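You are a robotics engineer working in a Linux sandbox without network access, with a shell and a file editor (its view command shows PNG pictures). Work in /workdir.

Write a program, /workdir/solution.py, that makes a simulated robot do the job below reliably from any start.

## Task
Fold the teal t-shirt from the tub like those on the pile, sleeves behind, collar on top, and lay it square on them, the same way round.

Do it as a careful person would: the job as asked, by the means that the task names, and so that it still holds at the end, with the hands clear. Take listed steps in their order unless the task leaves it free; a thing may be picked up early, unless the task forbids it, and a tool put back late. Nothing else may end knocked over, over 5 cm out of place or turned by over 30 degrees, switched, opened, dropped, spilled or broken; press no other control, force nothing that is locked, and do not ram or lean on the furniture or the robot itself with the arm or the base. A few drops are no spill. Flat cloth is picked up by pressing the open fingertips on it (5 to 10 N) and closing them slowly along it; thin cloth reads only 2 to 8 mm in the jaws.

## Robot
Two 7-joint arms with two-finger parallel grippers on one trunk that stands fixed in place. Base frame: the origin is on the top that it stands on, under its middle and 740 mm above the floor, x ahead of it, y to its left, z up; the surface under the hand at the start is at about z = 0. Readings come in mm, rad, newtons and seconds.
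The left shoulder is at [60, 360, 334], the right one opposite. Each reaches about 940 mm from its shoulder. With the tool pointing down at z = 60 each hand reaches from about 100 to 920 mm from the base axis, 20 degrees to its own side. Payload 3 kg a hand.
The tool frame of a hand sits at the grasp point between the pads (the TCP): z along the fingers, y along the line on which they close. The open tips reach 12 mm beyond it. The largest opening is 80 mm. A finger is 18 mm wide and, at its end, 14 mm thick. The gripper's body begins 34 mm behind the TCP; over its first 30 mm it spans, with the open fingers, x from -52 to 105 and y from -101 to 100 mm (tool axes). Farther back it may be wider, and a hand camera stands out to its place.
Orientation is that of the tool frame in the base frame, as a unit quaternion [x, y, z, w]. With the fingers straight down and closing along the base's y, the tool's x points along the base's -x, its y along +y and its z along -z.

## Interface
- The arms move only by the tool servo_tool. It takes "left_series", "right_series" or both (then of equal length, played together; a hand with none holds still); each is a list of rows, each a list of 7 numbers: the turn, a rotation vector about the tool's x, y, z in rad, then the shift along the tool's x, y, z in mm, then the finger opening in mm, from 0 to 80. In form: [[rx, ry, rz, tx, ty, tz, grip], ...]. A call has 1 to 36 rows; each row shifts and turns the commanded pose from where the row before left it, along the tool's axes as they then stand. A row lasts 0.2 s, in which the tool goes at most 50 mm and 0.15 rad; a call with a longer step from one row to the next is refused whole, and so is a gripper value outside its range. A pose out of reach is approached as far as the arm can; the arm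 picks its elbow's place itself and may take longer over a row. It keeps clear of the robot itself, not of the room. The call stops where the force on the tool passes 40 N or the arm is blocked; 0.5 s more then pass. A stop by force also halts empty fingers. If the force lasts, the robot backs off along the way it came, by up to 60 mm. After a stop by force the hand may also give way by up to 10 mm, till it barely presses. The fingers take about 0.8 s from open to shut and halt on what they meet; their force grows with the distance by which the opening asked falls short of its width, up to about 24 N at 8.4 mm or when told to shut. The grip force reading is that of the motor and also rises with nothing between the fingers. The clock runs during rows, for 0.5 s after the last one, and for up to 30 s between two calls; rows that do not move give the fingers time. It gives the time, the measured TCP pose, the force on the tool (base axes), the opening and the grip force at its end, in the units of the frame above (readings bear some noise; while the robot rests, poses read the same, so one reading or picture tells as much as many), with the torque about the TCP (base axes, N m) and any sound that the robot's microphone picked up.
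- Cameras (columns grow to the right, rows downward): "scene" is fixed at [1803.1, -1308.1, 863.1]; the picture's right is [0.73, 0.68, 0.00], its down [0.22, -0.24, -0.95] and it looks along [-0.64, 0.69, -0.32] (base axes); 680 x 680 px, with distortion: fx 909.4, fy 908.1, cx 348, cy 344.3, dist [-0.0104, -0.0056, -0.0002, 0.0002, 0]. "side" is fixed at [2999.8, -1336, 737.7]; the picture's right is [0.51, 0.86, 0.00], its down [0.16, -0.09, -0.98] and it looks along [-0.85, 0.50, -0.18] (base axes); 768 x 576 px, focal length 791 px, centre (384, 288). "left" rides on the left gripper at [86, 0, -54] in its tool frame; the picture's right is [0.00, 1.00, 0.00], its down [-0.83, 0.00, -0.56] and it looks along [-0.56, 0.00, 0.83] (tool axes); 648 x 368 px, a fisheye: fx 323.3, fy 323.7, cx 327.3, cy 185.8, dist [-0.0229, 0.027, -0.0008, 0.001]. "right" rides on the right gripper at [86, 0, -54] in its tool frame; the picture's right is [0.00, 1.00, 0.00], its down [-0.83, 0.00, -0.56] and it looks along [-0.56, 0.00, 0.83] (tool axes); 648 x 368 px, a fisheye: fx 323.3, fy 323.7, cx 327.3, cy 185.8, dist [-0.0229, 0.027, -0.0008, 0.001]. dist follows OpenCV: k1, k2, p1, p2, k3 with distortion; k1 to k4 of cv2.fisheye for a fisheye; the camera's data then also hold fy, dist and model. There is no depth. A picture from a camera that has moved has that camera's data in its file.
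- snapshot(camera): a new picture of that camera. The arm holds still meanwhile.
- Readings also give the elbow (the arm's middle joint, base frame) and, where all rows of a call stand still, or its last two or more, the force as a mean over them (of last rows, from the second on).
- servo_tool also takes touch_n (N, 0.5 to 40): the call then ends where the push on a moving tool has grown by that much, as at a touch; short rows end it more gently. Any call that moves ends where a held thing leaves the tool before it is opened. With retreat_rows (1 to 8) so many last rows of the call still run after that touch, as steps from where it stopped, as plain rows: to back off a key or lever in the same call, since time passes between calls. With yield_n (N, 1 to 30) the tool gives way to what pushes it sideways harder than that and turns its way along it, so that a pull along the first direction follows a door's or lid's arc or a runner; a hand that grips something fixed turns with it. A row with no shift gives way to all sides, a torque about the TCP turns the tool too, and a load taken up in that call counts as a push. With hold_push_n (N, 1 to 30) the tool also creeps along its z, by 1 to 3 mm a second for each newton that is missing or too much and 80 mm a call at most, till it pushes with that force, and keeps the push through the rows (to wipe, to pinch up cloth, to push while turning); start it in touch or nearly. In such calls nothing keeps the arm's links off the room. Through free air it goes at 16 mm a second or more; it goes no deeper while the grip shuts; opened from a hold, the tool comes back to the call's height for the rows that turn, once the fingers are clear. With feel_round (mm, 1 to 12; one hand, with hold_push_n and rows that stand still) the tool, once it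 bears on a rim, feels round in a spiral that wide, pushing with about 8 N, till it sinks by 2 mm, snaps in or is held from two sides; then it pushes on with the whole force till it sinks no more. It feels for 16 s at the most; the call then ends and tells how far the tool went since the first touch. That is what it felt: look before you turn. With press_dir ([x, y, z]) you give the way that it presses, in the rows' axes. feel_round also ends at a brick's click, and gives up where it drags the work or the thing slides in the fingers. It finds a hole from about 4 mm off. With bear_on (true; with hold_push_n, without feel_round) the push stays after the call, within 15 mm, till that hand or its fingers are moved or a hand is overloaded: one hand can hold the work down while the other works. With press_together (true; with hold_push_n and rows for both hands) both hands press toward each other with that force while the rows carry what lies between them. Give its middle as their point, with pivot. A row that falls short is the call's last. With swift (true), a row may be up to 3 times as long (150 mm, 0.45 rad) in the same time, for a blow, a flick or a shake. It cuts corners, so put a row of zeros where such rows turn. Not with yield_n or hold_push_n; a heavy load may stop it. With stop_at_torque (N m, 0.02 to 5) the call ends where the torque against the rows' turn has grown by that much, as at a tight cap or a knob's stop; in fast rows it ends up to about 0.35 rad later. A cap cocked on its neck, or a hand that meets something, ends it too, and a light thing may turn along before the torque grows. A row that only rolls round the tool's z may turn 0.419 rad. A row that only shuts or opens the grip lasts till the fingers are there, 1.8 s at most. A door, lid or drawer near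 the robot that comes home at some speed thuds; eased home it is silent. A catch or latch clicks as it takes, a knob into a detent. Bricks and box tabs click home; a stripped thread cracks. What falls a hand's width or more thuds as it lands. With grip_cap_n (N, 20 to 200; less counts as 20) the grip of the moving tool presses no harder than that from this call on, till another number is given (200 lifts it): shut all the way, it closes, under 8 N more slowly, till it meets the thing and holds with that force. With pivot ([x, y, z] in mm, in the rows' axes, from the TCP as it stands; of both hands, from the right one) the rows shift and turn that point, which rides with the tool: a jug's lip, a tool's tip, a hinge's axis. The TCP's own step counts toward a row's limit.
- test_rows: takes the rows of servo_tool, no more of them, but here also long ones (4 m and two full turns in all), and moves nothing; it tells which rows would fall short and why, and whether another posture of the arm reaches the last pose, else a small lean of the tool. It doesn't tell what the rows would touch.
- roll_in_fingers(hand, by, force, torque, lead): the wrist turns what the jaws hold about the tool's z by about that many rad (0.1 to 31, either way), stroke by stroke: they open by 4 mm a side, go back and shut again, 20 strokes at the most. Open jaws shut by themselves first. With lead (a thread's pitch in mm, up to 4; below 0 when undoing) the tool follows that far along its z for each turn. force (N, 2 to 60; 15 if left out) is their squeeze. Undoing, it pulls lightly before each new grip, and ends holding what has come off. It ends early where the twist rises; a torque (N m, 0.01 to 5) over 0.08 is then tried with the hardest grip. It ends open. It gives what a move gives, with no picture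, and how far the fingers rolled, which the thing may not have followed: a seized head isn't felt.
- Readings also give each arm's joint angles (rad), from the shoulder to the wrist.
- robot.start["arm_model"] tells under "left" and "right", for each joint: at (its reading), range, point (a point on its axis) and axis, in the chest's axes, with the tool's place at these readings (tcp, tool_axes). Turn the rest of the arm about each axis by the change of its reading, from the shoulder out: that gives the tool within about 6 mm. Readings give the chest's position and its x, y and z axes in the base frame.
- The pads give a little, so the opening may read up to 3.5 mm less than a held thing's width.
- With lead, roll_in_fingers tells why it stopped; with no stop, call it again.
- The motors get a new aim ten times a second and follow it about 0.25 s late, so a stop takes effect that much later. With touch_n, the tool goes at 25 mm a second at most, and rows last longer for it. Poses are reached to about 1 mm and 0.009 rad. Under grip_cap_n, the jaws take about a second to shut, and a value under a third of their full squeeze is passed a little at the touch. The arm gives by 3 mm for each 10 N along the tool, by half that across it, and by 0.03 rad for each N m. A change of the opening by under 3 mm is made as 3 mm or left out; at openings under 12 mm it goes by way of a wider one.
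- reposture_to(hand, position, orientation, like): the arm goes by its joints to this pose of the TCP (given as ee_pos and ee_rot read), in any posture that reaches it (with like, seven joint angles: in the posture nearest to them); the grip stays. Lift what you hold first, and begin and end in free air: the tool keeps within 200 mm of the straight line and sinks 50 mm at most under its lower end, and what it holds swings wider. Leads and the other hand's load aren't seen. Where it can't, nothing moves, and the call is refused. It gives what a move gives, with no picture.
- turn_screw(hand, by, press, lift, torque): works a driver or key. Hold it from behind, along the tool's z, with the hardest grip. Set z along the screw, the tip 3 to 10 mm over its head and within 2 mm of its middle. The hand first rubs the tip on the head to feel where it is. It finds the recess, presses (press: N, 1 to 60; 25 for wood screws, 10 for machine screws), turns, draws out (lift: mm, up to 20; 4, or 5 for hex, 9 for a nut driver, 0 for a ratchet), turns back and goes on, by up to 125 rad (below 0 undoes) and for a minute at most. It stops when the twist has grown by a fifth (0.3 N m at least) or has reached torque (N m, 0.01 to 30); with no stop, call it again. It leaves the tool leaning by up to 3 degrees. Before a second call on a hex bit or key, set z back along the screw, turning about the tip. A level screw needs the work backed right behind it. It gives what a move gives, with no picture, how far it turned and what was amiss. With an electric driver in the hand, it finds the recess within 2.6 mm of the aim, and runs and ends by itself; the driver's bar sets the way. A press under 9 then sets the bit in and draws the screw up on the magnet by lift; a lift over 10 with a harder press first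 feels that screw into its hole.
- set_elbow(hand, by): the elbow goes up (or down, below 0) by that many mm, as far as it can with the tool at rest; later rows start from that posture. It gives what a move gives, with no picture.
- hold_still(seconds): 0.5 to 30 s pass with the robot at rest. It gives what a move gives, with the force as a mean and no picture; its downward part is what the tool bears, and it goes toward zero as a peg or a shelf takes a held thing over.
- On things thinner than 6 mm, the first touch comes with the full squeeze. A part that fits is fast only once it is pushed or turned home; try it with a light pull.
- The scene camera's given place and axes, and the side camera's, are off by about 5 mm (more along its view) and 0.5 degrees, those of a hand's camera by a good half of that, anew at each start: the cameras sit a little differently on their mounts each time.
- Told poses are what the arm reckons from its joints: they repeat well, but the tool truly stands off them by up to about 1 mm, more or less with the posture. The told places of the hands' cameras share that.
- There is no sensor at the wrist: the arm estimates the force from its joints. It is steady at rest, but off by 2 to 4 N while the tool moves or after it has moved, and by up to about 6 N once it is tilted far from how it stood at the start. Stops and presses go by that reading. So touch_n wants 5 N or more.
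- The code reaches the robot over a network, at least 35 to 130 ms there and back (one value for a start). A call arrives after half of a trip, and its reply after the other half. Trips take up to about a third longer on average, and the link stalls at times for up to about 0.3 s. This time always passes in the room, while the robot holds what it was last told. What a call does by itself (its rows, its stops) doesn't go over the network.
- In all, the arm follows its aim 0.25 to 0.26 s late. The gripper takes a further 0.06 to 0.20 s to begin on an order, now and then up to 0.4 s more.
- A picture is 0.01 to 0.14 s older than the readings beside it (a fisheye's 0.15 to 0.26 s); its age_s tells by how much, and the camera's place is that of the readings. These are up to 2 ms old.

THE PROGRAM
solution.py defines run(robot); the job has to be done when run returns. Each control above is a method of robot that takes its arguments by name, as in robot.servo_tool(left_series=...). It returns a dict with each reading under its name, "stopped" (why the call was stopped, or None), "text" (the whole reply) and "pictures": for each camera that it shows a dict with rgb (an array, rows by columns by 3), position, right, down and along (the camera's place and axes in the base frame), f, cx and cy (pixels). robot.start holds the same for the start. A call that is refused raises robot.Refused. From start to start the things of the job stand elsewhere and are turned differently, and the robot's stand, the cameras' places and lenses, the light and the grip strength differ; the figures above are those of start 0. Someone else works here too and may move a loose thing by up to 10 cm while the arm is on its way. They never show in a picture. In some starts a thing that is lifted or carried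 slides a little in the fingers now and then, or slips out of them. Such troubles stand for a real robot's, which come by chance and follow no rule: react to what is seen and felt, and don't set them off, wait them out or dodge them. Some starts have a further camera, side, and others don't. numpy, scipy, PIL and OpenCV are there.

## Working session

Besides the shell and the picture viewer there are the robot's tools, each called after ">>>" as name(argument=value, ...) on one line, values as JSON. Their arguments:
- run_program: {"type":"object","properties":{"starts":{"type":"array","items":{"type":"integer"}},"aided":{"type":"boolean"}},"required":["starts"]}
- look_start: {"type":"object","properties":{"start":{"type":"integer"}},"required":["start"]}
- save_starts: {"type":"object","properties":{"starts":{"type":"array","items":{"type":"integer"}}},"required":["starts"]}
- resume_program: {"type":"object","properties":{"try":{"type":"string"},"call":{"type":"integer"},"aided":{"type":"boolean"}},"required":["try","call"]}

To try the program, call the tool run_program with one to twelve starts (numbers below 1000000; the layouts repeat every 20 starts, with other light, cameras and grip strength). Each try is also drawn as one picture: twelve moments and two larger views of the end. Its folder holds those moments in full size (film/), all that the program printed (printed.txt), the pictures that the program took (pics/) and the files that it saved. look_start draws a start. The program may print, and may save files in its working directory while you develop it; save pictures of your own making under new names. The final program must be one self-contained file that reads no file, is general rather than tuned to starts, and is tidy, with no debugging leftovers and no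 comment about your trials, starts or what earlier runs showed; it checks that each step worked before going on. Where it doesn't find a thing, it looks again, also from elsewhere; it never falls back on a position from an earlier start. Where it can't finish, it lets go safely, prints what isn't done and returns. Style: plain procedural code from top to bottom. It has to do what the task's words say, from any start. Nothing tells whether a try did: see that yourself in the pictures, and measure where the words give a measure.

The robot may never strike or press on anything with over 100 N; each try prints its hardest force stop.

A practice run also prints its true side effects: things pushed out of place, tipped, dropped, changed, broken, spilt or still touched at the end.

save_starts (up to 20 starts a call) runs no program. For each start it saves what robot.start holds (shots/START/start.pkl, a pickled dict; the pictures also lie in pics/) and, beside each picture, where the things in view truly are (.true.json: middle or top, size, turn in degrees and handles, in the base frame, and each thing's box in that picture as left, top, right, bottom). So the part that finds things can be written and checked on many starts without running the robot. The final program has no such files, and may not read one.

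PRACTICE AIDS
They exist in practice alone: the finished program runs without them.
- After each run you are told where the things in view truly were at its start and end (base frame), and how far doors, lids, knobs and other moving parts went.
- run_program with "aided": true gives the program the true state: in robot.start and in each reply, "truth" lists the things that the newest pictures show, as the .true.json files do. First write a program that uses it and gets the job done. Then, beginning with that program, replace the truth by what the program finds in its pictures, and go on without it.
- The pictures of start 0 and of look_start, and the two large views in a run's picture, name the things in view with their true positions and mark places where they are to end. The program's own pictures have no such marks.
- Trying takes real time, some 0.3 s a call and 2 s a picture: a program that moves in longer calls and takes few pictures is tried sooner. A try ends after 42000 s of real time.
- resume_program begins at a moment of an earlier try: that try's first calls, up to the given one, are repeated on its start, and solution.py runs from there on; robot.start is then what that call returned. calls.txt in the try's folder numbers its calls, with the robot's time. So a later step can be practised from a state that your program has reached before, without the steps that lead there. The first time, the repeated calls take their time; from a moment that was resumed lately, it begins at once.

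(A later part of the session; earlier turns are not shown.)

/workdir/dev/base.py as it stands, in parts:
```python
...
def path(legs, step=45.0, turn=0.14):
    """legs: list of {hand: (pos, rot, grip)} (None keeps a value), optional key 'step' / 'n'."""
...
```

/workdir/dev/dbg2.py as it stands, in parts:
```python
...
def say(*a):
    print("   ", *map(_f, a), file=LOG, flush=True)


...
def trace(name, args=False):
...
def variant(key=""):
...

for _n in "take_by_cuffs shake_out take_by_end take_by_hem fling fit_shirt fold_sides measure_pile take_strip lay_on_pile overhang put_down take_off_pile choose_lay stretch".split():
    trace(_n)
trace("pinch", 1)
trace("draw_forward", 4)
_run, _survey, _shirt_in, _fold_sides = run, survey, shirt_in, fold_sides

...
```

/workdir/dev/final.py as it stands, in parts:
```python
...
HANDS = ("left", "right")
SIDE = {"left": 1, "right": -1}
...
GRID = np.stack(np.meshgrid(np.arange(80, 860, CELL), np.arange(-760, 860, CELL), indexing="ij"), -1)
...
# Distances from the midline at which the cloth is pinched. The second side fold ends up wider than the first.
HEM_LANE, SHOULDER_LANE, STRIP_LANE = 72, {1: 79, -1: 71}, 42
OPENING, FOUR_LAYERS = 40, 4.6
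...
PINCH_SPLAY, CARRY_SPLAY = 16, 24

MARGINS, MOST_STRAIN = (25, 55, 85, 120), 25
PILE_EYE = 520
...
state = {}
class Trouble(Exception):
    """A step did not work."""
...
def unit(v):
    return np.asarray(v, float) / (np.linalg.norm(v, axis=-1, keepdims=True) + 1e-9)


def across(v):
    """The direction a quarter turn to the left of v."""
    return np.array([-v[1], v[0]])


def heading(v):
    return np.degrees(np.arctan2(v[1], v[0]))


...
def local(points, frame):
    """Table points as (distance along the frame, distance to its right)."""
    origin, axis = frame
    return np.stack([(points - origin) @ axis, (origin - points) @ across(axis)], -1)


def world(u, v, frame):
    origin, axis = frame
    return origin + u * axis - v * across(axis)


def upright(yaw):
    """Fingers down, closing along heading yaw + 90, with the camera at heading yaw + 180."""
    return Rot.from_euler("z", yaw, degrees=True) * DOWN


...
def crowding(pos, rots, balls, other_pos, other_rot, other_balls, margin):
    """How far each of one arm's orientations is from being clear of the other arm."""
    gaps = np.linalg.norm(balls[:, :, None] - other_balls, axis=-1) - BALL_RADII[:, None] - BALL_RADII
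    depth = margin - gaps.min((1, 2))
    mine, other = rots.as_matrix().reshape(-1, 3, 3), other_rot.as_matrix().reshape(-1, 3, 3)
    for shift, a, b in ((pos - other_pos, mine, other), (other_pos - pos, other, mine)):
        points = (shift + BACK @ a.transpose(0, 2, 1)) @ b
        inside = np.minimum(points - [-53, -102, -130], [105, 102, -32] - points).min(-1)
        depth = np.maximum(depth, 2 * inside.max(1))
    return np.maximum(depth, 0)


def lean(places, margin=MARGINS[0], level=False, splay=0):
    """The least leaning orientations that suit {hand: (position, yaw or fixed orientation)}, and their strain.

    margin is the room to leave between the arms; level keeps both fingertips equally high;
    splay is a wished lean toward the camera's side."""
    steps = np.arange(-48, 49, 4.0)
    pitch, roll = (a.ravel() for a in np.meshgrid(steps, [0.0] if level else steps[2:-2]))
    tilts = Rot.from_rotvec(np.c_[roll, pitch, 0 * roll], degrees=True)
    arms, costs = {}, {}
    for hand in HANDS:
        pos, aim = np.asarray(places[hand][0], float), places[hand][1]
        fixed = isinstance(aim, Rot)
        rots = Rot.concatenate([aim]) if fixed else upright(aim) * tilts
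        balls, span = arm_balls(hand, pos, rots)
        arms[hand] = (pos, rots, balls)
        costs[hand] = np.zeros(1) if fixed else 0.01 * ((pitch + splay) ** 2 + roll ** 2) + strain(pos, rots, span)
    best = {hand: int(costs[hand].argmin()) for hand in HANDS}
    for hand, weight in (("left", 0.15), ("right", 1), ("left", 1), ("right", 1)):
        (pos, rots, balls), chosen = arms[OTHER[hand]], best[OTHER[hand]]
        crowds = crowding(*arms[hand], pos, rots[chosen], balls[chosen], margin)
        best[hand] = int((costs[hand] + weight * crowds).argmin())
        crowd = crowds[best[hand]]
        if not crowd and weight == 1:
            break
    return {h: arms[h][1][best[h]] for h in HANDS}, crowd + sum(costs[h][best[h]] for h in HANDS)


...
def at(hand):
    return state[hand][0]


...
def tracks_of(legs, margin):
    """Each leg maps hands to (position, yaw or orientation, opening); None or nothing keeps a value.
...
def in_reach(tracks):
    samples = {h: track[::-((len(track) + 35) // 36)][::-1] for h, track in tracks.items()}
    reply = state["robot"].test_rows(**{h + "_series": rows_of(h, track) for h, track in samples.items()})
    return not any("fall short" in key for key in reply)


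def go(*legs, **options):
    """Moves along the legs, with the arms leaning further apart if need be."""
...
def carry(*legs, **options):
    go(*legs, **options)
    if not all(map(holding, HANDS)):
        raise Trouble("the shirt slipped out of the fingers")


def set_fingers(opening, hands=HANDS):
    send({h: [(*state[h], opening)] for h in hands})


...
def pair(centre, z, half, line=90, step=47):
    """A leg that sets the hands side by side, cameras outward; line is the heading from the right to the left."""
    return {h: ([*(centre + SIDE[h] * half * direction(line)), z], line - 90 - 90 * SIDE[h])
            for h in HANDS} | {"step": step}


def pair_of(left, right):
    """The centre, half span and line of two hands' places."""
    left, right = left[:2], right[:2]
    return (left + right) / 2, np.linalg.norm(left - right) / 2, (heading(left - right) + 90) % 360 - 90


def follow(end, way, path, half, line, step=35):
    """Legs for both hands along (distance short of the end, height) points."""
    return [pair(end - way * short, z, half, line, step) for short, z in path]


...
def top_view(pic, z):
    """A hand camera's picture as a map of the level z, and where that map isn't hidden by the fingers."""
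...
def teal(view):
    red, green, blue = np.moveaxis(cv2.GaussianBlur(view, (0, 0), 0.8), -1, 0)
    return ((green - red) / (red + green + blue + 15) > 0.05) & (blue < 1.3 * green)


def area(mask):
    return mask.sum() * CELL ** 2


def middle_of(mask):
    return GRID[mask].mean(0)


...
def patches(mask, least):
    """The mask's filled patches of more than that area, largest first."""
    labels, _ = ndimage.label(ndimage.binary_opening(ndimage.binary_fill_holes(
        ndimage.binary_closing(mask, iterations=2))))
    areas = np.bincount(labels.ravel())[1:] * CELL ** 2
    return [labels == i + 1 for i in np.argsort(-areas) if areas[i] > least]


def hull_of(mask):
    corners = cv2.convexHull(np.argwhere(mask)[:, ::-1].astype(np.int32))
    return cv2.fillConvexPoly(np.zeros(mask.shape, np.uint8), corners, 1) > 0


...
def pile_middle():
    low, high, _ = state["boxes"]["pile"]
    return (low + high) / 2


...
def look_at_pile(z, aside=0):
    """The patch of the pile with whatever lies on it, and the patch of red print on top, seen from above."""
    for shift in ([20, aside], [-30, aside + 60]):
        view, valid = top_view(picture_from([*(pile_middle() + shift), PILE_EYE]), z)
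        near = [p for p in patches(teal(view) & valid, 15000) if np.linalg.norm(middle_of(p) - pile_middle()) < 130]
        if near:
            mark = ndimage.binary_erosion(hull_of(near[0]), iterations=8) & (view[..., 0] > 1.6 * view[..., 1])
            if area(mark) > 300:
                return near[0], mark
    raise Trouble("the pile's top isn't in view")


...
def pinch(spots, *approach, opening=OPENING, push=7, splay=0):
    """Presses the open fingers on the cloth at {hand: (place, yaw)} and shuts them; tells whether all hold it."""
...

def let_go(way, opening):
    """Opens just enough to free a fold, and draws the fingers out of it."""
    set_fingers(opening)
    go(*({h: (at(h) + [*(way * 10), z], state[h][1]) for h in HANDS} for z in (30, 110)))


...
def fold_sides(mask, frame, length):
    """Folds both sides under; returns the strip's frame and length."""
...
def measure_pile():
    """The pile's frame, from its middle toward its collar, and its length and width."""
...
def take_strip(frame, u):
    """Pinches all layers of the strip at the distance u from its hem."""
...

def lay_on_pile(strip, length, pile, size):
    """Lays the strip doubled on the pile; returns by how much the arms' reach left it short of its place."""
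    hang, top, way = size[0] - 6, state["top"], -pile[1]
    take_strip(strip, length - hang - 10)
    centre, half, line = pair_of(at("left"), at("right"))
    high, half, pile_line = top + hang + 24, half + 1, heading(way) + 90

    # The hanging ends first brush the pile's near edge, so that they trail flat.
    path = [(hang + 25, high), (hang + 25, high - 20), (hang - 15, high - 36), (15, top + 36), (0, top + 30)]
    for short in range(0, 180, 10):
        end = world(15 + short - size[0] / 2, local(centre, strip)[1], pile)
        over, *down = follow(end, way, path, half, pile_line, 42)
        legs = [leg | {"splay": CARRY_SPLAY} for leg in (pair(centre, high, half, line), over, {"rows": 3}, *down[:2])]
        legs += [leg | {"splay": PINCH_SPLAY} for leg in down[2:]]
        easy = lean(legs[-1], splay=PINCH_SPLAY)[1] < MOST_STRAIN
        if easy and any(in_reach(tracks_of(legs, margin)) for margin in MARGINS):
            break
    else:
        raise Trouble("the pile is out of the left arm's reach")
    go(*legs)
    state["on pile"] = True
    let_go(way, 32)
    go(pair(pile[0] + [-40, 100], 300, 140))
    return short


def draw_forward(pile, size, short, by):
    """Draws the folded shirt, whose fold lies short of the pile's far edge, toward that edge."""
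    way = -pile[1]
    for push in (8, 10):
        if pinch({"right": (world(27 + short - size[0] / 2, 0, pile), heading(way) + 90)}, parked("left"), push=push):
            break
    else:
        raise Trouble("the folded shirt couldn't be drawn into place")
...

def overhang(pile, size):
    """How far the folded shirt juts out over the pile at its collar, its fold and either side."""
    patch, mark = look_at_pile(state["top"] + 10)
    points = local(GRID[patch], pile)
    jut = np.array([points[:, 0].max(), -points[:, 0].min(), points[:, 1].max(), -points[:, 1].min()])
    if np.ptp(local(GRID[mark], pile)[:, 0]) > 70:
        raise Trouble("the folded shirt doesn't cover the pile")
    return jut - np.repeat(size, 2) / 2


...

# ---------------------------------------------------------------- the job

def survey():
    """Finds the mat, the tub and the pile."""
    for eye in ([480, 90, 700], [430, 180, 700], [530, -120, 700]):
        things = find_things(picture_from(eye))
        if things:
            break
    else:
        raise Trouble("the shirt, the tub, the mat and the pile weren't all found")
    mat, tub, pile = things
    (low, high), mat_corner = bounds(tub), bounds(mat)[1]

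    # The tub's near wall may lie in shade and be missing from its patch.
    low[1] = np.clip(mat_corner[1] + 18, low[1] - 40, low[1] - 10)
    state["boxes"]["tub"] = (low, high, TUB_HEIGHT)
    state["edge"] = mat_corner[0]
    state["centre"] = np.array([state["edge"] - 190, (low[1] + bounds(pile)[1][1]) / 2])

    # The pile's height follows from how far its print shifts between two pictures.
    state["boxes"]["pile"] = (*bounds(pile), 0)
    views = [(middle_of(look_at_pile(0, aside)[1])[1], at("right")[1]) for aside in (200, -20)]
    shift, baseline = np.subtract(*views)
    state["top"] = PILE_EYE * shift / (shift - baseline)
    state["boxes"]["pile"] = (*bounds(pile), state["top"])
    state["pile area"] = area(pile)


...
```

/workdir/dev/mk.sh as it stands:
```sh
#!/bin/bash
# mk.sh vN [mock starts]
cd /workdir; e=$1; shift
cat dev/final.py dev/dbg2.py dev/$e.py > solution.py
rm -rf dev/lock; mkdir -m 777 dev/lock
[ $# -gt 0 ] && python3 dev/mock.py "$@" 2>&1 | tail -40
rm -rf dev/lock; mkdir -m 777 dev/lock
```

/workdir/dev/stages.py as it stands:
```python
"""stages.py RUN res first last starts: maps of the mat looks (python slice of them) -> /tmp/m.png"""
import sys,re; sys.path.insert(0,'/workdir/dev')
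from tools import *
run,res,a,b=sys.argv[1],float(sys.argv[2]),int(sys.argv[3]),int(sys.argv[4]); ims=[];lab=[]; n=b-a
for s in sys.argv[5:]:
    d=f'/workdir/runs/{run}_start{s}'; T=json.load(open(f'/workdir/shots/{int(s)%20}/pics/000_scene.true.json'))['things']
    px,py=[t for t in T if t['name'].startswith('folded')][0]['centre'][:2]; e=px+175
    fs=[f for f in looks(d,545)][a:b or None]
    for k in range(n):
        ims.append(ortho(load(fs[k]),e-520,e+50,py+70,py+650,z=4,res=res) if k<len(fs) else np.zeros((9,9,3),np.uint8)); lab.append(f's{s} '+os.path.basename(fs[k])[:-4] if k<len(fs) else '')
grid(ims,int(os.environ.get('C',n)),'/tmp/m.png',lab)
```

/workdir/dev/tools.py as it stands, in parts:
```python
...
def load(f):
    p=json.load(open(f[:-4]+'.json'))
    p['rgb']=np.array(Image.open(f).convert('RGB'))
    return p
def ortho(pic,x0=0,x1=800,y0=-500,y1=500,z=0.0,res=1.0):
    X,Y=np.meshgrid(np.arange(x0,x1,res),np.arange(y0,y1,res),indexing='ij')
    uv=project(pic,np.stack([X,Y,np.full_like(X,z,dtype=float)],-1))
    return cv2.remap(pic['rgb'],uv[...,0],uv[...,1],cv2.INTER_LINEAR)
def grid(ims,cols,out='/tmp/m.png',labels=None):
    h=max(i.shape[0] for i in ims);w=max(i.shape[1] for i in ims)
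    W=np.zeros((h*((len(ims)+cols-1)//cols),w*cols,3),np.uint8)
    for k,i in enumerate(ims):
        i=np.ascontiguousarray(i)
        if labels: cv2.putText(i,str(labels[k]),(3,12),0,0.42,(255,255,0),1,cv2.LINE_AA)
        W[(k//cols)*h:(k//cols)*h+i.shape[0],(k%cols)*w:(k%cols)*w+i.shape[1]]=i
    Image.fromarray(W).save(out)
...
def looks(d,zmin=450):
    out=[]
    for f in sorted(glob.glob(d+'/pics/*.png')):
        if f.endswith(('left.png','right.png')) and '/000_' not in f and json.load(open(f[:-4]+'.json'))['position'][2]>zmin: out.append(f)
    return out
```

```bash
cd /workdir; python3 - <<'E'
import re,glob,numpy as np
for d in sorted(glob.glob('runs/025_*')+glob.glob('runs/017_*')):
    L=open(d+'/log.txt').read()
    if '>take_strip' not in L: continue
    pre,post=L.split('>take_strip',1)
    W=eval(re.findall(r'widths (.*)',pre)[-1]); c=eval(re.findall(r'own_corners:(.*?\)\))',pre)[-1]); tz=re.findall(r'top_z:(\d+)',pre)[-1]
    hp=[l for l in post.split('\n') if 'hold_push' in l][:1]
    w=re.findall(r' w([\d.]+) f(\d+)',hp[0]) if hp else ''
    fit=re.findall(r'<fit_shirt .*\),(\d+),([\d.]+)\)',pre)[-1]
    print(d[5:], 'hem',W[0][1]-W[0][0],'mid',W[2],'sh',W[4][1]-W[4][0],'corners',round(np.hypot(c[0][0]-c[1][0],c[0][1]-c[1][1])),'top',tz,w,fit)
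E
python3 dev/stages.py 025 2 -5 -2 196 >/dev/null; python3 - <<'E'
import sys; sys.path.insert(0,'/workdir/dev')
from tools import *
ims=[]
for s,y in ((196,140),(166,-125)):
    fs=looks(f'/workdir/runs/025_start{s}',545)
    fs=fs[3:6] if s==196 else fs[-3:]
    x=384 if s==196 else 527
    ims+=[ortho(load(f),x-300,x+200,y-260,y+260,z=4,res=1.4) for f in fs]
grid(ims,3)
E
```

```text
017_start126 hem 177 mid (-81, 84) sh 163 corners 65 top 24 [('7.4', '19'), ('7.1', '20')] ('432', '0.963')
017_start128 hem 163 mid (-78, 82) sh 159 corners 49 top 26 [('6.7', '19'), ('6.4', '28')] ('407', '0.857')
017_start131 hem 175 mid (-82, 84) sh 161 corners 59 top 24 [('6.2', '24'), ('5.5', '16')] ('423', '0.951')
017_start134 hem 168 mid (-83, 84) sh 167 corners 63 top 26 [('5.5', '15'), ('7.1', '17')] ('416', '0.896')
017_start136 hem 168 mid (-87, 88) sh 182 corners 36 top 31 [('5.4', '21'), ('3.2', '23')] ('419', '0.933')
017_start143 hem 179 mid (-89, 88) sh 175 corners 56 top 23 [('6.8', '16'), ('5.7', '17')] ('436', '0.991')
017_start146 hem 175 mid (-83, 82) sh 161 corners 64 top 25 [('6.6', '23'), ('6.8', '20')] ('414', '0.934')
017_start151 hem 169 mid (-81, 84) sh 158 corners 54 top 26 [('5.6', '19'), ('6.2', '20')] ('413', '0.898')
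017_start156 hem 174 mid (-86, 88) sh 176 corners 43 top 25 [('5.9', '22'), ('3.6', '23')] ('429', '0.969')
017_start163 hem 171 mid (-82, 84) sh 165 corners 65 top 23 [('3.7', '20'), ('6.5', '18')] ('420', '0.93')
025_start165 hem 171 mid (-80, 82) sh 170 corners 57 top 25 [('4.7', '22'), ('6.7', '22')] ('402', '0.86')
025_start166 hem 166 mid (-77, 78) sh 164 corners 61 top 27 [('5.9', '31'), ('6.3', '18')] ('430', '0.932')
025_start167 hem 187 mid (-80, 84) sh 165 corners 84 top 27 [('6.7', '17'), ('4.8', '22')] ('434', '0.937')
025_start171 hem 171 mid (-85, 87) sh 175 corners 40 top 25 [('4.9', '24'), ('6.3', '18')] ('429', '0.942')
025_start172 hem 167 mid (-84, 85) sh 165 corners 58 top 25 [('5.4', '23'), ('5.5', '22')] ('421', '0.964')
025_start174 hem 167 mid (-83, 86) sh 169 corners 42 top 27 [('6.2', '20'), ('6.2', '20')] ('410', '0.946')
025_start176 hem 163 mid (-80, 83) sh 167 corners 56 top 27 [('5.7', '19'), ('5.5', '20')] ('408', '0.89')
025_start180 hem 161 mid (-77, 78) sh 164 corners 30 top 25 [('4.8', '26'), ('5.5', '22')] ('424', '0.909')
025_start182 hem 168 mid (-82, 83) sh 166 corners 39 top 26 [('6.1', '28'), ('6.5', '20')] ('423', '0.969')
025_start183 hem 167 mid (-83, 82) sh 169 corners 36 top 23 [('7.2', '23'), ('7.2', '21')] ('420', '0.95')
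025_start186 hem 179 mid (-80, 86) sh 167 corners 72 top 24 [('5.0', '22'), ('5.6', '18')] ('434', '0.951')
025_start196 hem 159 mid (-91, 92) sh 181 corners 11 top 39 [('4.2', '19'), ('3.4', '24')] ('422', '0.91')
```

View /tmp/m.png

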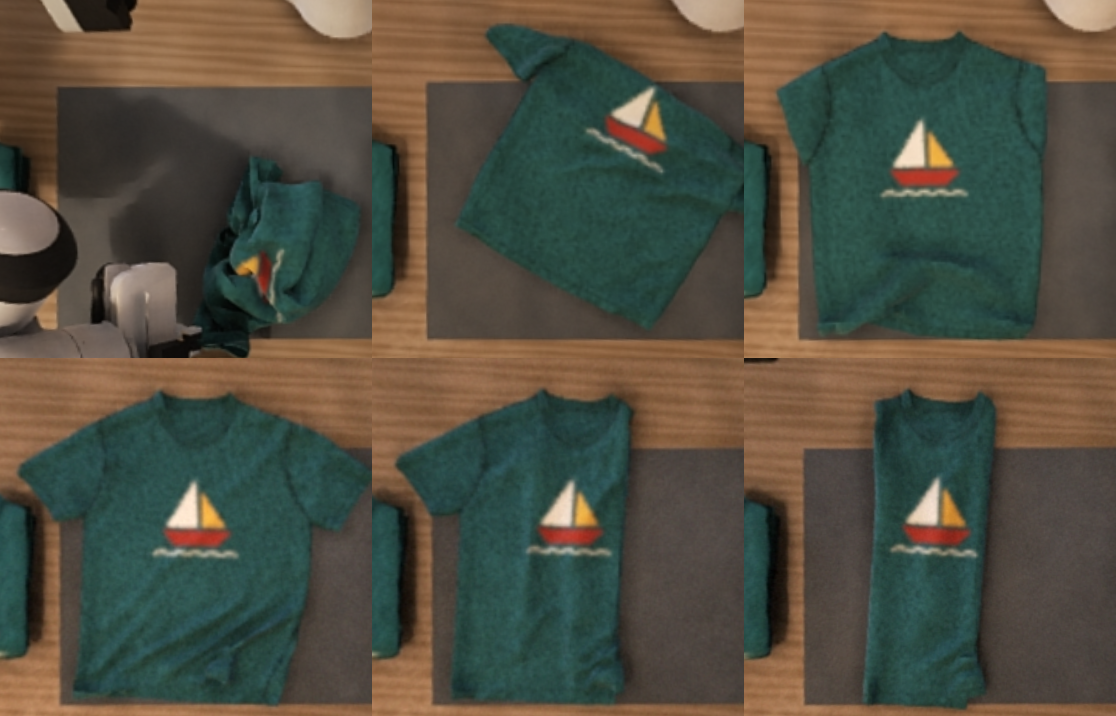

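```bash
cd /workdir; cat > dev/leans.py <<'E'
import sys; sys.path.insert(0,'/workdir/dev')
import numpy as np, importlib.util
sp=importlib.util.spec_from_file_location('f','/workdir/dev/final.py'); f=importlib.util.module_from_spec(sp); sp.loader.exec_module(f)
a=np.array
for px,py in [(534,-325),(484,-175),(484,-475),(434,-225),(527,-419),(434,-425),(534,-225),(484,-275),(384,-175)]:
    f.state['boxes']={'pile':(a([px-108.,py-90]),a([px+108.,py+90]),42),'tub':(a([px-150.,py+600]),a([px+150.,py+850]),72)}
    out=[]
    L=f.STRIP_LANE
    legs=[(px-25,py+330,18,f.PINCH_SPLAY,True),(px-25,py+330,277,f.CARRY_SPLAY,False),(px+93-236,py,277,f.CARRY_SPLAY,False),(px+93-196,py,241,f.CARRY_SPLAY,False),(px+93,py,72,f.PINCH_SPLAY,False)]
    for x,y,z,s,lv in legs:
        r,c=f.lean(f.pair(a([x,y]),z,L),splay=s,level=lv)
        out.append(' '.join('%3d,%3d'%tuple((np.degrees((f.upright(-90*f.SIDE[h]).inv()*r[h]).as_rotvec())[[1,0]]*[-1,1]).round()) for h in f.HANDS)+' c%2d'%c)
    print(px,py,' | '.join(out))
E
python3 dev/leans.py; python3 - <<'E'
import sys,re; sys.path.insert(0,'/workdir/dev')
from tools import *
ims=[];lab=[]
for d in sorted(glob.glob('/workdir/runs/025_*')):
    s=int(d.split('start')[-1]); T=json.load(open(f'/workdir/shots/{s%20}/pics/000_scene.true.json'))['things']
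    px,py=[t for t in T if t['name'].startswith('folded')][0]['centre'][:2]
    fs=looks(d,545); f=fs[5] if s==196 else fs[-3]
    ims.append(ortho(load(f),px-300,px+210,py+60,py+620,z=4,res=1.9)); lab.append(s)
grid(ims,4,labels=lab)
E
```

```text
534 -325  16,  0  16,  0 c 0 |  24,  0  24,  0 c 0 |  24,  0  24,  0 c 0 |  24,  0  24,  0 c 0 |  24,-12  16,  0 c 2
484 -175  16,  0  16,  0 c 0 |  24,  0  24,  0 c 0 |  24,  0  24, -8 c 0 |  24,  0  24, -4 c 0 |  16,  0  16,  0 c 0
484 -475  16,  0  16,  0 c 0 |  24,  0  24,  0 c 0 |  24,  0  24,  0 c 0 |  24,  0  24,  0 c 0 |  44, -8  16,  0 c136
434 -225  16,  0  16,  0 c 0 |  24,  0  24,  0 c 0 |  24,  0  16,-16 c 3 |  24,  0  16,-12 c 2 |  16,  0  16,  0 c 0
527 -419  16,  0  16,  0 c 0 |  24,  0  24,  0 c 0 |  24,  0  24,  0 c 0 |  24,  0  24,  0 c 0 |  44, -8  16,  0 c100
434 -425  16,  0  16,  0 c 0 |  24,  0  24,  0 c 0 |  24,  0  24,  0 c 0 |  24,  0  24,  0 c 0 |  36,-12  16,  0 c 5
534 -225  16,  0  16,  0 c 0 |  24,  0  24,  0 c 0 |  24,  0  24,  0 c 0 |  24,  0  24,  0 c 0 |  16,  0  16,  0 c 0
484 -275  16,  0  16,  0 c 0 |  24,  0  24,  0 c 0 |  24,  0  24, -8 c 0 |  24,  0  24,  0 c 0 |  16,  0  16,  0 c 0
384 -175  16,  0  16,  0 c 0 |  20,  0  24,  0 c 0 |  24,  0   8,-24 c 8 |  24,  0  16,-24 c 6 |  16,  0  16,  0 c 0
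```

View /tmp/m.png

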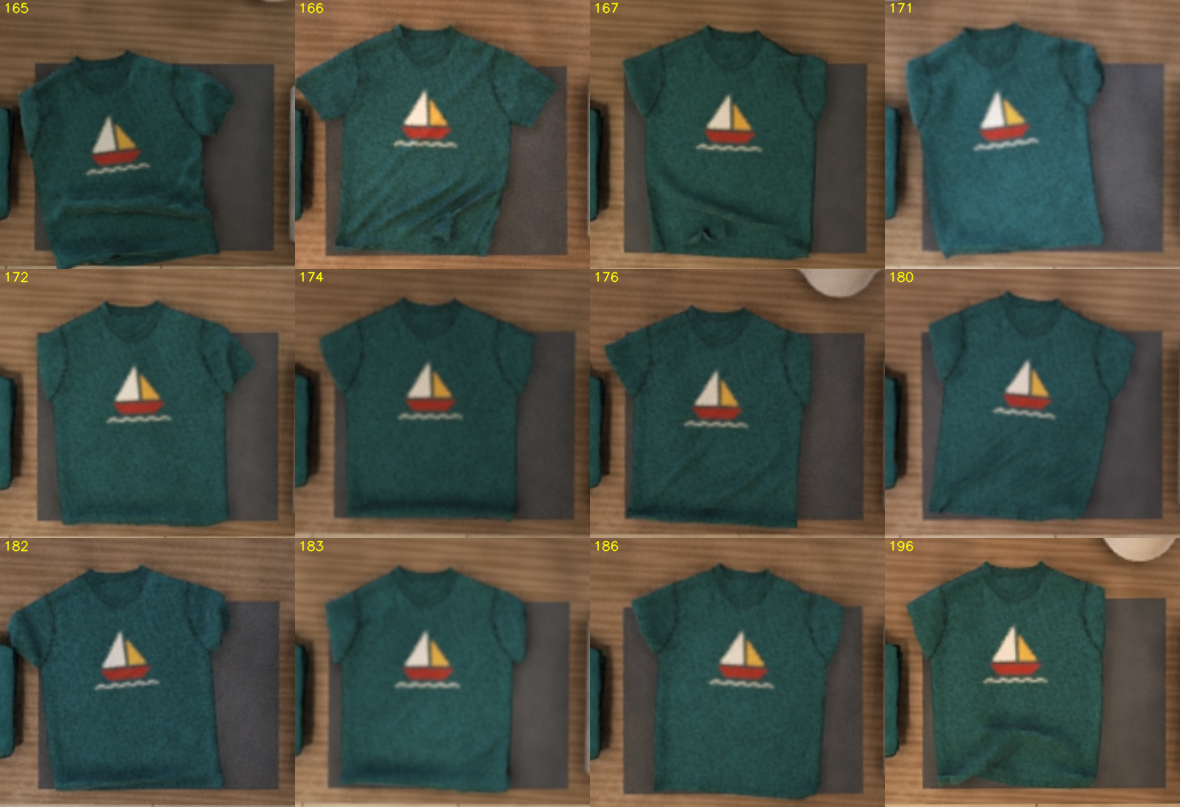

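```bash
cd /workdir
python3 - <<'E'
s=open('dev/final.py').read()
def rep(a,b,n=1):
    global s
    assert s.count(a)==n,(a,s.count(a)); s=s.replace(a,b)
rep('72, {1: 79, -1: 71}, 42','74, {1: 81, -1: 73}, 44')
rep('''points - [-53, -102, -130], [105, 102, -32] - points).min(-1)
        depth = np.maximum(depth, 2 * inside.max(1))''','''points - [-56, -102, -130], [105, 102, -20] - points).min(-1)
        depth = np.maximum(depth, 5 * inside.max(1))''')
rep('''def let_go(way, opening):
    """Opens just enough to free a fold, and draws the fingers out of it."""
    set_fingers(opening)
    go(*({h: (at(h) + [*(way * 10), z], state[h][1]) for h in HANDS} for z in (30, 110)))''','''def let_go(way, opening, hands=HANDS):
    """Opens just enough to free a fold, and draws the fingers out of it."""
    set_fingers(opening, hands)
    go(*({h: (at(h) + [*(way * 10), z], state[h][1]) for h in hands} for z in (30, 110)))''')
a=s.index('def lay_on_pile('); b=s.index('def overhang(')
s=s[:a]+'''def lay_on_pile(strip, length, pile, size):
    """Lifts the strip so that it hangs doubled, and lays it on the pile.

    Where the left arm can't reach that far, it lets go short of the place and the right hand draws the shirt on,
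    along the line from the shirt's middle to its grip, so that the shirt doesn't turn."""
    hang, top, way = size[0] - 6, state["top"], -pile[1]
    take_strip(strip, length - hang - 10)
    centre, half, line = pair_of(at("left"), at("right"))
    place = world(15 - size[0] / 2, local(centre, strip)[1], pile)
    draw = unit(place - half * across(way) - pile[0])

    # The hanging ends first brush the pile's near edge, so that they trail flat.
    high = top + hang + 24
    path = [(hang + 25, high), (hang + 25, high - 20), (hang - 15, high - 36), (15, top + 36), (0, top + 31)]
    for short in range(0, 150, 10):
        over, *down = follow(place - short * draw, way, path, half + 1, heading(way) + 90, 42)
        aloft = (pair(centre, high, half + 1, line), over, {"rows": 3}, *down[:2])
        legs = [leg | {"splay": CARRY_SPLAY} for leg in aloft] + [leg | {"splay": PINCH_SPLAY} for leg in down[2:]]
        easy = lean(legs[-1], splay=PINCH_SPLAY)[1] < MOST_STRAIN
        if easy and any(in_reach(tracks_of(legs, margin)) for margin in MARGINS):
            break
    else:
        raise Trouble("the pile is out of the left arm's reach")
    carry(*legs)
    state["on pile"] = True
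    if short:
        let_go(way, 32, ["left"])
        go({"right": (at("right") + [*(short * draw), 3], state["right"][1]), "step": 12})
    let_go(way, 32, ["right"] if short else HANDS)
    go(pair(pile[0] + [-40, 100], 300, 140))


'''+s[b:]
a=s.index('def overhang('); b=s.index('# ---------------------------------------------------------------- the job')
s=s[:a]+'''def check_stack(pile, size):
    """Checks that the folded shirt lies within the pile's edges, with its print at the far end like theirs."""
    patch, mark = look_at_pile(state["top"] + 10)
    jut = (abs(local(GRID[patch], pile)).max(0) - size / 2).max()
    if jut > MOST_JUT:
        raise Trouble(f"the folded shirt juts out over the pile by {jut:.0f} mm")
    if local(GRID[mark], pile)[:, 0].max() > -30:
        raise Trouble("the folded shirt doesn't cover the pile")


def fold_and_stack(mask, frame, length):
    strip, length = fold_sides(mask, frame, length)
    pile, size = measure_pile()
    if pile[1][0] > -0.7:
        raise Trouble("the pile's collar doesn't face the robot")
    lay_on_pile(strip, length, pile, size)
    check_stack(pile, size)


'''+s[b:]
rep('MARGINS, MOST_STRAIN = (25, 55, 85, 120), 25','MARGINS, MOST_STRAIN, MOST_JUT = (25, 55, 85, 120), 25, 22')
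rep('''    # The pile's height follows from how far its print shifts between two pictures.''','''    # The pile's height follows from how far its print, which lies a little below its top, shifts between two views.''')
rep('PILE_EYE * shift / (shift - baseline)','PILE_EYE * shift / (shift - baseline) + 3')
open('dev/final.py','w').write(s)
s=open('dev/dbg2.py').read()
s=s.replace(' overhang put_down',' check_stack put_down').replace('trace("draw_forward", 4)\n','trace("let_go", 3)\n')
s=s.replace('''def survey():''','''_check_stack, _look_at_pile = check_stack, look_at_pile


def look_at_pile(*a):
    state["lastpile"] = _look_at_pile(*a)
    return state["lastpile"]


def check_stack(pile, size):
    try:
        _check_stack(pile, size)
    finally:
        p, m = (local(GRID[x], pile) for x in state["lastpile"])
        say("juts", np.array([p[:, 0].max(), -p[:, 0].min(), p[:, 1].max(), -p[:, 1].min()]) - np.repeat(size, 2) / 2, "mark", np.array([m[:, 0].min(), m[:, 0].max()]))


def survey():''')
open('dev/dbg2.py','w').write(s)
E
cat > dev/v20.py <<'E'


def setup():
    g = globals()
    g["LAST_RESTART"], g["LAST_ROUND"] = 0, 200
    x, y = pile_middle()
    v = variant("%d_%d" % (round(x / 50), round((y + 10) / 50)))
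    g["CARRY_SPLAY"] = (20, 24)[v % 2]
    print("VARIANT %d top %.1f" % (g["CARRY_SPLAY"], state["top"]))
E
python3 dev/leans.py; for n in 3 6 11 16; do dev/mk.sh v20 $n; grep -A24 ">take_strip" /tmp/log.txt | grep -E "^#|juts" | cut -c1-150 | sed -n 3,7p; done
python3 - <<'E'
import sys; sys.path.insert(0,'/workdir/dev')
from tools import *
import importlib.util
sp=importlib.util.spec_from_file_location('f','/workdir/dev/final.py'); f=importlib.util.module_from_spec(sp); sp.loader.exec_module(f)
for d in sorted(glob.glob('/workdir/runs/025_*')+glob.glob('/workdir/runs/017_*')):
    s=int(d.split('start')[-1]); T=json.load(open(f'/workdir/shots/{s%20}/pics/000_scene.true.json'))['things']
    px,py=[t for t in T if t['name'].startswith('folded')][0]['centre'][:2]
    fs=[x for x in looks(d,440) if load(x)['position'][2]<540 and abs(load(x)['position'][1]-py)<70]
    if not fs: continue
    view,valid=f.top_view(load(fs[-1]),50); p=[q for q in f.patches(f.teal(view)&valid,15000) if np.linalg.norm(f.middle_of(q)-[px,py])<130][0]
    m=ndimage.binary_erosion(f.hull_of(p),iterations=8)&(view[...,0]>1.6*view[...,1]); print(s,f.area(m),(f.GRID[m][:,0].min()-px,f.GRID[m][:,0].max()-px) if m.any() else '',end=' | ')
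E
```

```text
534 -325  16,  0  16,  0 c 0 |  24,  0  24,  0 c 0 |  24,  0  24,  0 c 0 |  24,  0  24,  0 c 0 |  24,-12  16,  0 c 2
484 -175  16,  0  16,  0 c 0 |  24,  0  24,  0 c 0 |  24,  0  24, -8 c 0 |  24,  0  24, -4 c 0 |  16,  0  16,  0 c 0
484 -475  16,  0  16,  0 c 0 |  24,  0  24,  0 c 0 |  24,  0  24,  0 c 0 |  24,  0  24,  0 c 0 |  44, -8  16,  0 c133
434 -225  16,  0  16,  0 c 0 |  24,  0  24,  0 c 0 |  24,  0  16,-16 c 3 |  24,  0  16,-12 c 2 |  16,  0  16,  0 c 0
527 -419  16,  0  16,  0 c 0 |  24,  0  24,  0 c 0 |  24,  0  24,  0 c 0 |  24,  0  24,  0 c 0 |  44, -8  16,  0 c97
434 -425  16,  0  16,  0 c 0 |  24,  0  24,  0 c 0 |  24,  0  24,  0 c 0 |  24,  0  24,  0 c 0 |  36,-12  16,  0 c 5
534 -225  16,  0  16,  0 c 0 |  24,  0  24,  0 c 0 |  24,  0  24,  0 c 0 |  24,  0  24,  0 c 0 |  16,  0  16,  0 c 0
484 -275  16,  0  16,  0 c 0 |  24,  0  24,  0 c 0 |  24,  0  24, -8 c 0 |  24,  0  24,  0 c 0 |  16,  0  16,  0 c 0
384 -175  16,  0  16,  0 c 0 |  20,  0  24,  0 c 0 |  24,  0   8,-24 c 8 |  24,  0  16,-24 c 6 |  16,  0  16,  0 c 0
VARIANT 20 top 45.5
The shirt is folded and lies on the pile.
3 t=135 cpu=8 ['([360,', '([620,'] ['11', '12'] t=8 right q7
#t=118.3 r=7 move 28 {}  | l 523,-404,76 F0,0,0 w5.5 f0 lean48 e137,335,650 | r 523,-494,76 F0,0,0 w5.5 f0 lean15 e58,-328,659
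#t=119.0 r=7 move 1 {}  | l 523,-404,76 F0,0,0 w32.0 f0 lean48 e137,335,650 | r 523,-494,76 F0,0,0 w5.5 f0 lean15 e58,-328,659
#t=120.1 r=7 move 3 {}  | l 533,-404,186 F0,0,0 w32.0 f0 lean48 e137,335,650 | r 523,-494,76 F0,0,0 w5.5 f0 lean15 e58,-328,659
#t=121.8 r=7 move 6 {}  | l 533,-404,186 F0,0,0 w32.0 f0 lean48 e137,335,650 | r 577,-520,79 F0,0,0 w5.5 f0 lean15 e58,-328,659
#t=122.5 r=7 move 1 {}  | l 533,-404,186 F0,0,0 w32.0 f0 lean48 e137,335,650 | r 577,-520,79 F0,0,0 w32.0 f0 lean15 e58,-328,659
VARIANT 20 top 43.6
The shirt is folded and lies on the pile.
6 t=134 cpu=8 ['([420,', '([670,'] ['11', '12'] 
#t=118.5 r=7 move 28 {}  | l 583,-355,74 F0,0,0 w5.5 f0 lean48 e94,347,658 | r 583,-445,74 F0,0,0 w5.5 f0 lean15 e137,-328,650
#t=119.2 r=7 move 1 {}  | l 583,-355,74 F0,0,0 w32.0 f0 lean48 e94,347,658 | r 583,-445,74 F0,0,0 w5.5 f0 lean15 e137,-328,650
#t=120.3 r=7 move 3 {}  | l 593,-355,184 F0,0,0 w32.0 f0 lean48 e94,347,658 | r 583,-445,74 F0,0,0 w5.5 f0 lean15 e137,-328,650
#t=121.6 r=7 move 4 {}  | l 593,-355,184 F0,0,0 w32.0 f0 lean48 e94,347,658 | r 619,-463,77 F0,0,0 w5.5 f0 lean15 e137,-328,650
#t=122.3 r=7 move 1 {}  | l 593,-355,184 F0,0,0 w32.0 f0 lean48 e94,347,658 | r 619,-463,77 F0,0,0 w32.0 f0 lean15 e137,-328,650
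VARIANT 20 top 44.7
The shirt is folded and lies on the pile.
11 t=130 cpu=8 ['([310,', '([570,'] ['11', '12'] 
#t=117.3 r=7 move 28 {}  | l 527,-379,75 F0,0,0 w5.5 f0 lean34 e119,346,654 | r 527,-469,75 F0,0,0 w5.5 f0 lean15 e102,-347,657
#t=118.0 r=7 move 1 {}  | l 527,-379,75 F0,0,0 w32.0 f0 lean34 e119,346,654 | r 527,-469,75 F0,0,0 w32.0 f0 lean15 e102,-347,657
#t=119.1 r=7 move 3 {}  | l 537,-379,185 F0,0,0 w32.0 f0 lean34 e119,346,654 | r 537,-469,185 F0,0,0 w32.0 f0 lean15 e102,-347,657
#t=120.8 r=7 move 6 {}  | l 395,-184,300 F0,0,0 w32.0 f0 lean0 e119,346,654 | r 395,-464,300 F0,0,0 w32.0 f0 lean0 e102,-347,657
#t=124.7 r=7 move 17 {}  | l 380,480,420 F0,0,0 w80.0 f0 lean0 e119,346,654 | r 398,-424,435 F0,0,0 w80.0 f0 lean23 e102,-347,657
VARIANT 20 top 46.8
The shirt is folded and lies on the pile.
16 t=146 cpu=8 ['([250,', '([530,'] ['11', '12'] t=38 left q7 t=38 left wrist 180 t=38 left wrist 200 t=38 left wrist 210 t=44 ARMS -10 t=44 ARMS -20
#t=133.7 r=8 move 27 {}  | l 477,-130,77 F0,0,0 w5.5 f0 lean15 e44,356,659 | r 477,-220,77 F0,0,0 w5.5 f0 lean15 e241,-255,584
#t=134.4 r=8 move 1 {}  | l 477,-130,77 F0,0,0 w32.0 f0 lean15 e44,356,659 | r 477,-220,77 F0,0,0 w32.0 f0 lean15 e241,-255,584
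#t=135.5 r=8 move 3 {}  | l 487,-130,187 F0,0,0 w32.0 f0 lean15 e44,356,659 | r 487,-220,187 F0,0,0 w32.0 f0 lean15 e241,-255,584
#t=137.2 r=8 move 6 {}  | l 345,65,300 F0,0,0 w32.0 f0 lean0 e44,356,659 | r 345,-215,300 F0,0,0 w32.0 f0 lean0 e241,-255,584
#t=140.5 r=8 move 14 {}  | l 380,480,420 F0,0,0 w80.0 f0 lean0 e44,356,659 | r 348,-175,435 F0,0,0 w80.0 f0 lean24 e241,-255,584
126 1004.0 (np.float64(75.0), np.float64(89.0)) | 128 1716.0 (np.float64(66.0), np.float64(90.0)) | 131 1620.0 (np.float64(74.0), np.float64(98.0)) | 134 1152.0 (np.float64(74.0), np.float64(88.0)) | 136 1128.0 (np.float64(76.0), np.float64(90.0)) | 143 1200.0 (np.float64(78.0), np.float64(100.0)) | 146 664.0 (np.float64(75.0), np.float64(89.0)) | 151 1176.0 (np.float64(72.0), np.float64(88.0)) | 156 1068.0 (np.float64(82.0), np.float64(94.0)) | 163 868.0 (np.float64(82.0), np.float64(98.0)) | 165 1608.0 (np.float64(66.0), np.float64(90.0)) | 166 712.0 (np.float64(79.0), np.float64(91.0)) | 167 1532.0 (np.float64(84.0), np.float64(104.0)) | 171 1492.0 (np.float64(78.0), np.float64(100.0)) | 172 1568.0 (np.float64(74.0), np.float64(94.0)) | 174 1564.0 (np.float64(68.0), np.float64(88.0)) | 176 1380.0 (np.float64(72.0), np.float64(92.0)) | 180 904.0 (np.float64(80.0), np.float64(94.0)) | 182 1532.0 (np.float64(68.0), np.float64(90.0)) | 183 0.0  | 186 796.0 (np.float64(83.0), np.float64(93.0)) | 196 1112.0 (np.float64(76.0), np.float64(88.0)) | 
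```

```bash
cd /workdir; sed -i 's/iterations=8) & (view/iterations=6) \& (view/' dev/final.py; dev/mk.sh v20 16; grep -E "^#t=(2[0-9]|3[0-9]|4[0-7])\.|>pinch" /tmp/log.txt | head -14 | cut -c1-150; grep -E "^#t=(2[0-9]|3[0-9]|4[0-9]|5[0-9])\.|>pinch" runs/025_start176/log.txt | head -16 | cut -c1-170
```

```text
VARIANT 20 top 44.6
The shirt is folded and lies on the pile.
16 t=146 cpu=8 ['([250,', '([530,'] ['11', '12'] t=38 left q7 t=38 left wrist 180 t=38 left wrist 200 t=38 left wrist 210 t=44 ARMS -10 t=44 ARMS -20
    >pinch {left:((496,369),-67)}
#t=22.0 r=2 move 11 {}  | l 544,137,28 F0,0,0 w5.5 f0 lean0 e44,356,659 | r 430,-250,400 F0,0,0 w80.0 f0 lean0 e241,-255,584
#t=22.7 r=2 move 1 {}  | l 544,137,28 F0,0,0 w44.0 f0 lean0 e44,356,659 | r 430,-250,400 F0,0,0 w80.0 f0 lean0 e241,-255,584
#t=26.6 r=2 move 17 {}  | l 380,480,420 F0,0,0 w80.0 f0 lean0 e44,356,659 | r 307,100,615 F0,0,0 w80.0 f0 lean24 e241,-255,584
    >pinch {right:((535,166),60)}
#t=31.1 r=2 move 20 {}  | l 380,480,420 F0,0,0 w80.0 f0 lean0 e44,356,659 | r 535,166,18 F0,0,0 w40.0 f0 lean0 e241,-255,584
#t=32.6 r=2 move 5 {'hold_push_n': 7, 'grip_cap_n': 20}  | l 380,480,420 F0,0,0 w80.0 f0 lean0 e44,356,659 | r 535,166,18 F0,0,0 w5.5 f0 lean0 e241,-2
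#t=34.5 r=2 move 7 {}  | l 380,480,420 F0,0,0 w80.0 f0 lean0 e44,356,659 | r 544,152,80 F0,0,0 w5.5 f0 lean35 e241,-255,584
#t=37.8 r=2 move 14 {}  | l 353,292,515 F0,0,0 w80.0 f0 lean24 e44,356,659 | r 544,152,80 F0,0,0 w5.5 f0 lean35 e241,-255,584
    >pinch {left:((386,88.9),-222)}
#t=42.1 r=2 move 19 {}  | l 385,88,18 F0,0,0 w40.0 f0 lean19 e44,356,659 | r 544,152,80 F0,0,0 w5.5 f0 lean35 e241,-255,584
#t=43.6 r=2 move 5 {'hold_push_n': 7, 'grip_cap_n': 20}  | l 385,88,18 F0,0,0 w5.5 f0 lean19 e44,356,659 | r 544,152,80 F0,0,0 w5.5 f0 lean35 e241,-25
#t=47.7 r=2 move 18 {}  | l 465,173,390 F0,0,0 w5.5 f0 lean0 e44,356,659 | r 380,26,390 F0,0,0 w5.5 f0 lean0 e241,-255,584
    >pinch {left:([540, 242],-115),right:([428, -2],65.3)}
    >pinch {left:((499,361),-71)}
#t=20.7 r=163 move 13 {}  | l 496,360,19 F0,-1,1 w40.0 f0 lean27 e268,294,576 | r 429,-249,400 F0,1,0 w79.9 f0 lean0 e-28,-387,647
#t=23.7 r=330 move 5 {'hold_push_n': 7, 'grip_cap_n': 20}  | l 496,360,18 F-2,0,9 w2.5 f32 lean28 e267,293,576 | r 429,-249,400 F0,1,0 w79.9 f0 lean0 e-28,-387,647
#t=26.5 r=420 move 11 {}  | l 545,141,26 F0,1,0 w2.7 f20 lean0 e279,281,563 | r 429,-249,400 F0,1,0 w79.9 f0 lean0 e-27,-388,647
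#t=27.7 r=454 move 1 {}  | l 545,142,26 F0,0,0 w44.2 f0 lean0 e279,282,563 | r 429,-249,400 F0,1,0 w79.9 f0 lean0 e-27,-388,647
#t=31.9 r=474 move 17 {}  | l 378,481,419 F0,0,0 w79.9 f0 lean0 e-91,380,622 | r 309,100,616 F1,-1,0 w79.9 f0 lean24 e51,-321,658
    >pinch {right:((548,138),60)}
#t=36.7 r=512 move 20 {}  | l 378,480,419 F0,0,0 w79.9 f0 lean0 e-91,380,623 | r 546,137,16 F0,1,2 w40.0 f0 lean0 e286,-165,465
#t=39.8 r=610 move 5 {'hold_push_n': 7, 'grip_cap_n': 20}  | l 378,480,419 F0,0,0 w79.9 f0 lean0 e-91,380,623 | r 546,138,14 F0,0,5 w2.5 f20 lean0 e288,-164,463
#t=41.8 r=684 move 7 {}  | l 379,480,419 F0,0,0 w79.9 f0 lean0 e-91,380,623 | r 546,155,77 F0,0,-2 w2.5 f20 lean34 e342,-272,473
#t=45.2 r=810 move 14 {}  | l 353,297,516 F0,0,0 w79.9 f0 lean23 e-143,491,554 | r 546,155,76 F0,0,-1 w2.5 f19 lean34 e342,-272,473
    >pinch {left:((299,233),-46)}
#t=50.5 r=986 move 22 {}  | l 298,233,19 F0,0,10 w40.0 f0 lean16 e218,341,619 | r 545,155,76 F0,0,-1 w2.5 f19 lean34 e342,-272,473
#t=53.7 r=1103 move 5 {'hold_push_n': 7, 'grip_cap_n': 20}  | l 298,233,19 F2,0,5 w2.1 f32 lean15 e218,341,619 | r 545,155,76 F0,0,0 w2.5 f19 lean34 e342,-272,473
#t=58.4 r=1269 move 15 {}  | l 489,192,387 F0,0,0 w2.1 f19 lean0 e41,345,660 | r 358,-33,389 F0,0,0 w2.5 f20 lean0 e1,-349,654
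    >pinch {left:([530, 232],-113),right:([418, -28],66.7)}
```

```bash
cd /workdir; dev/mk.sh v20
```

```text
(no output)
```

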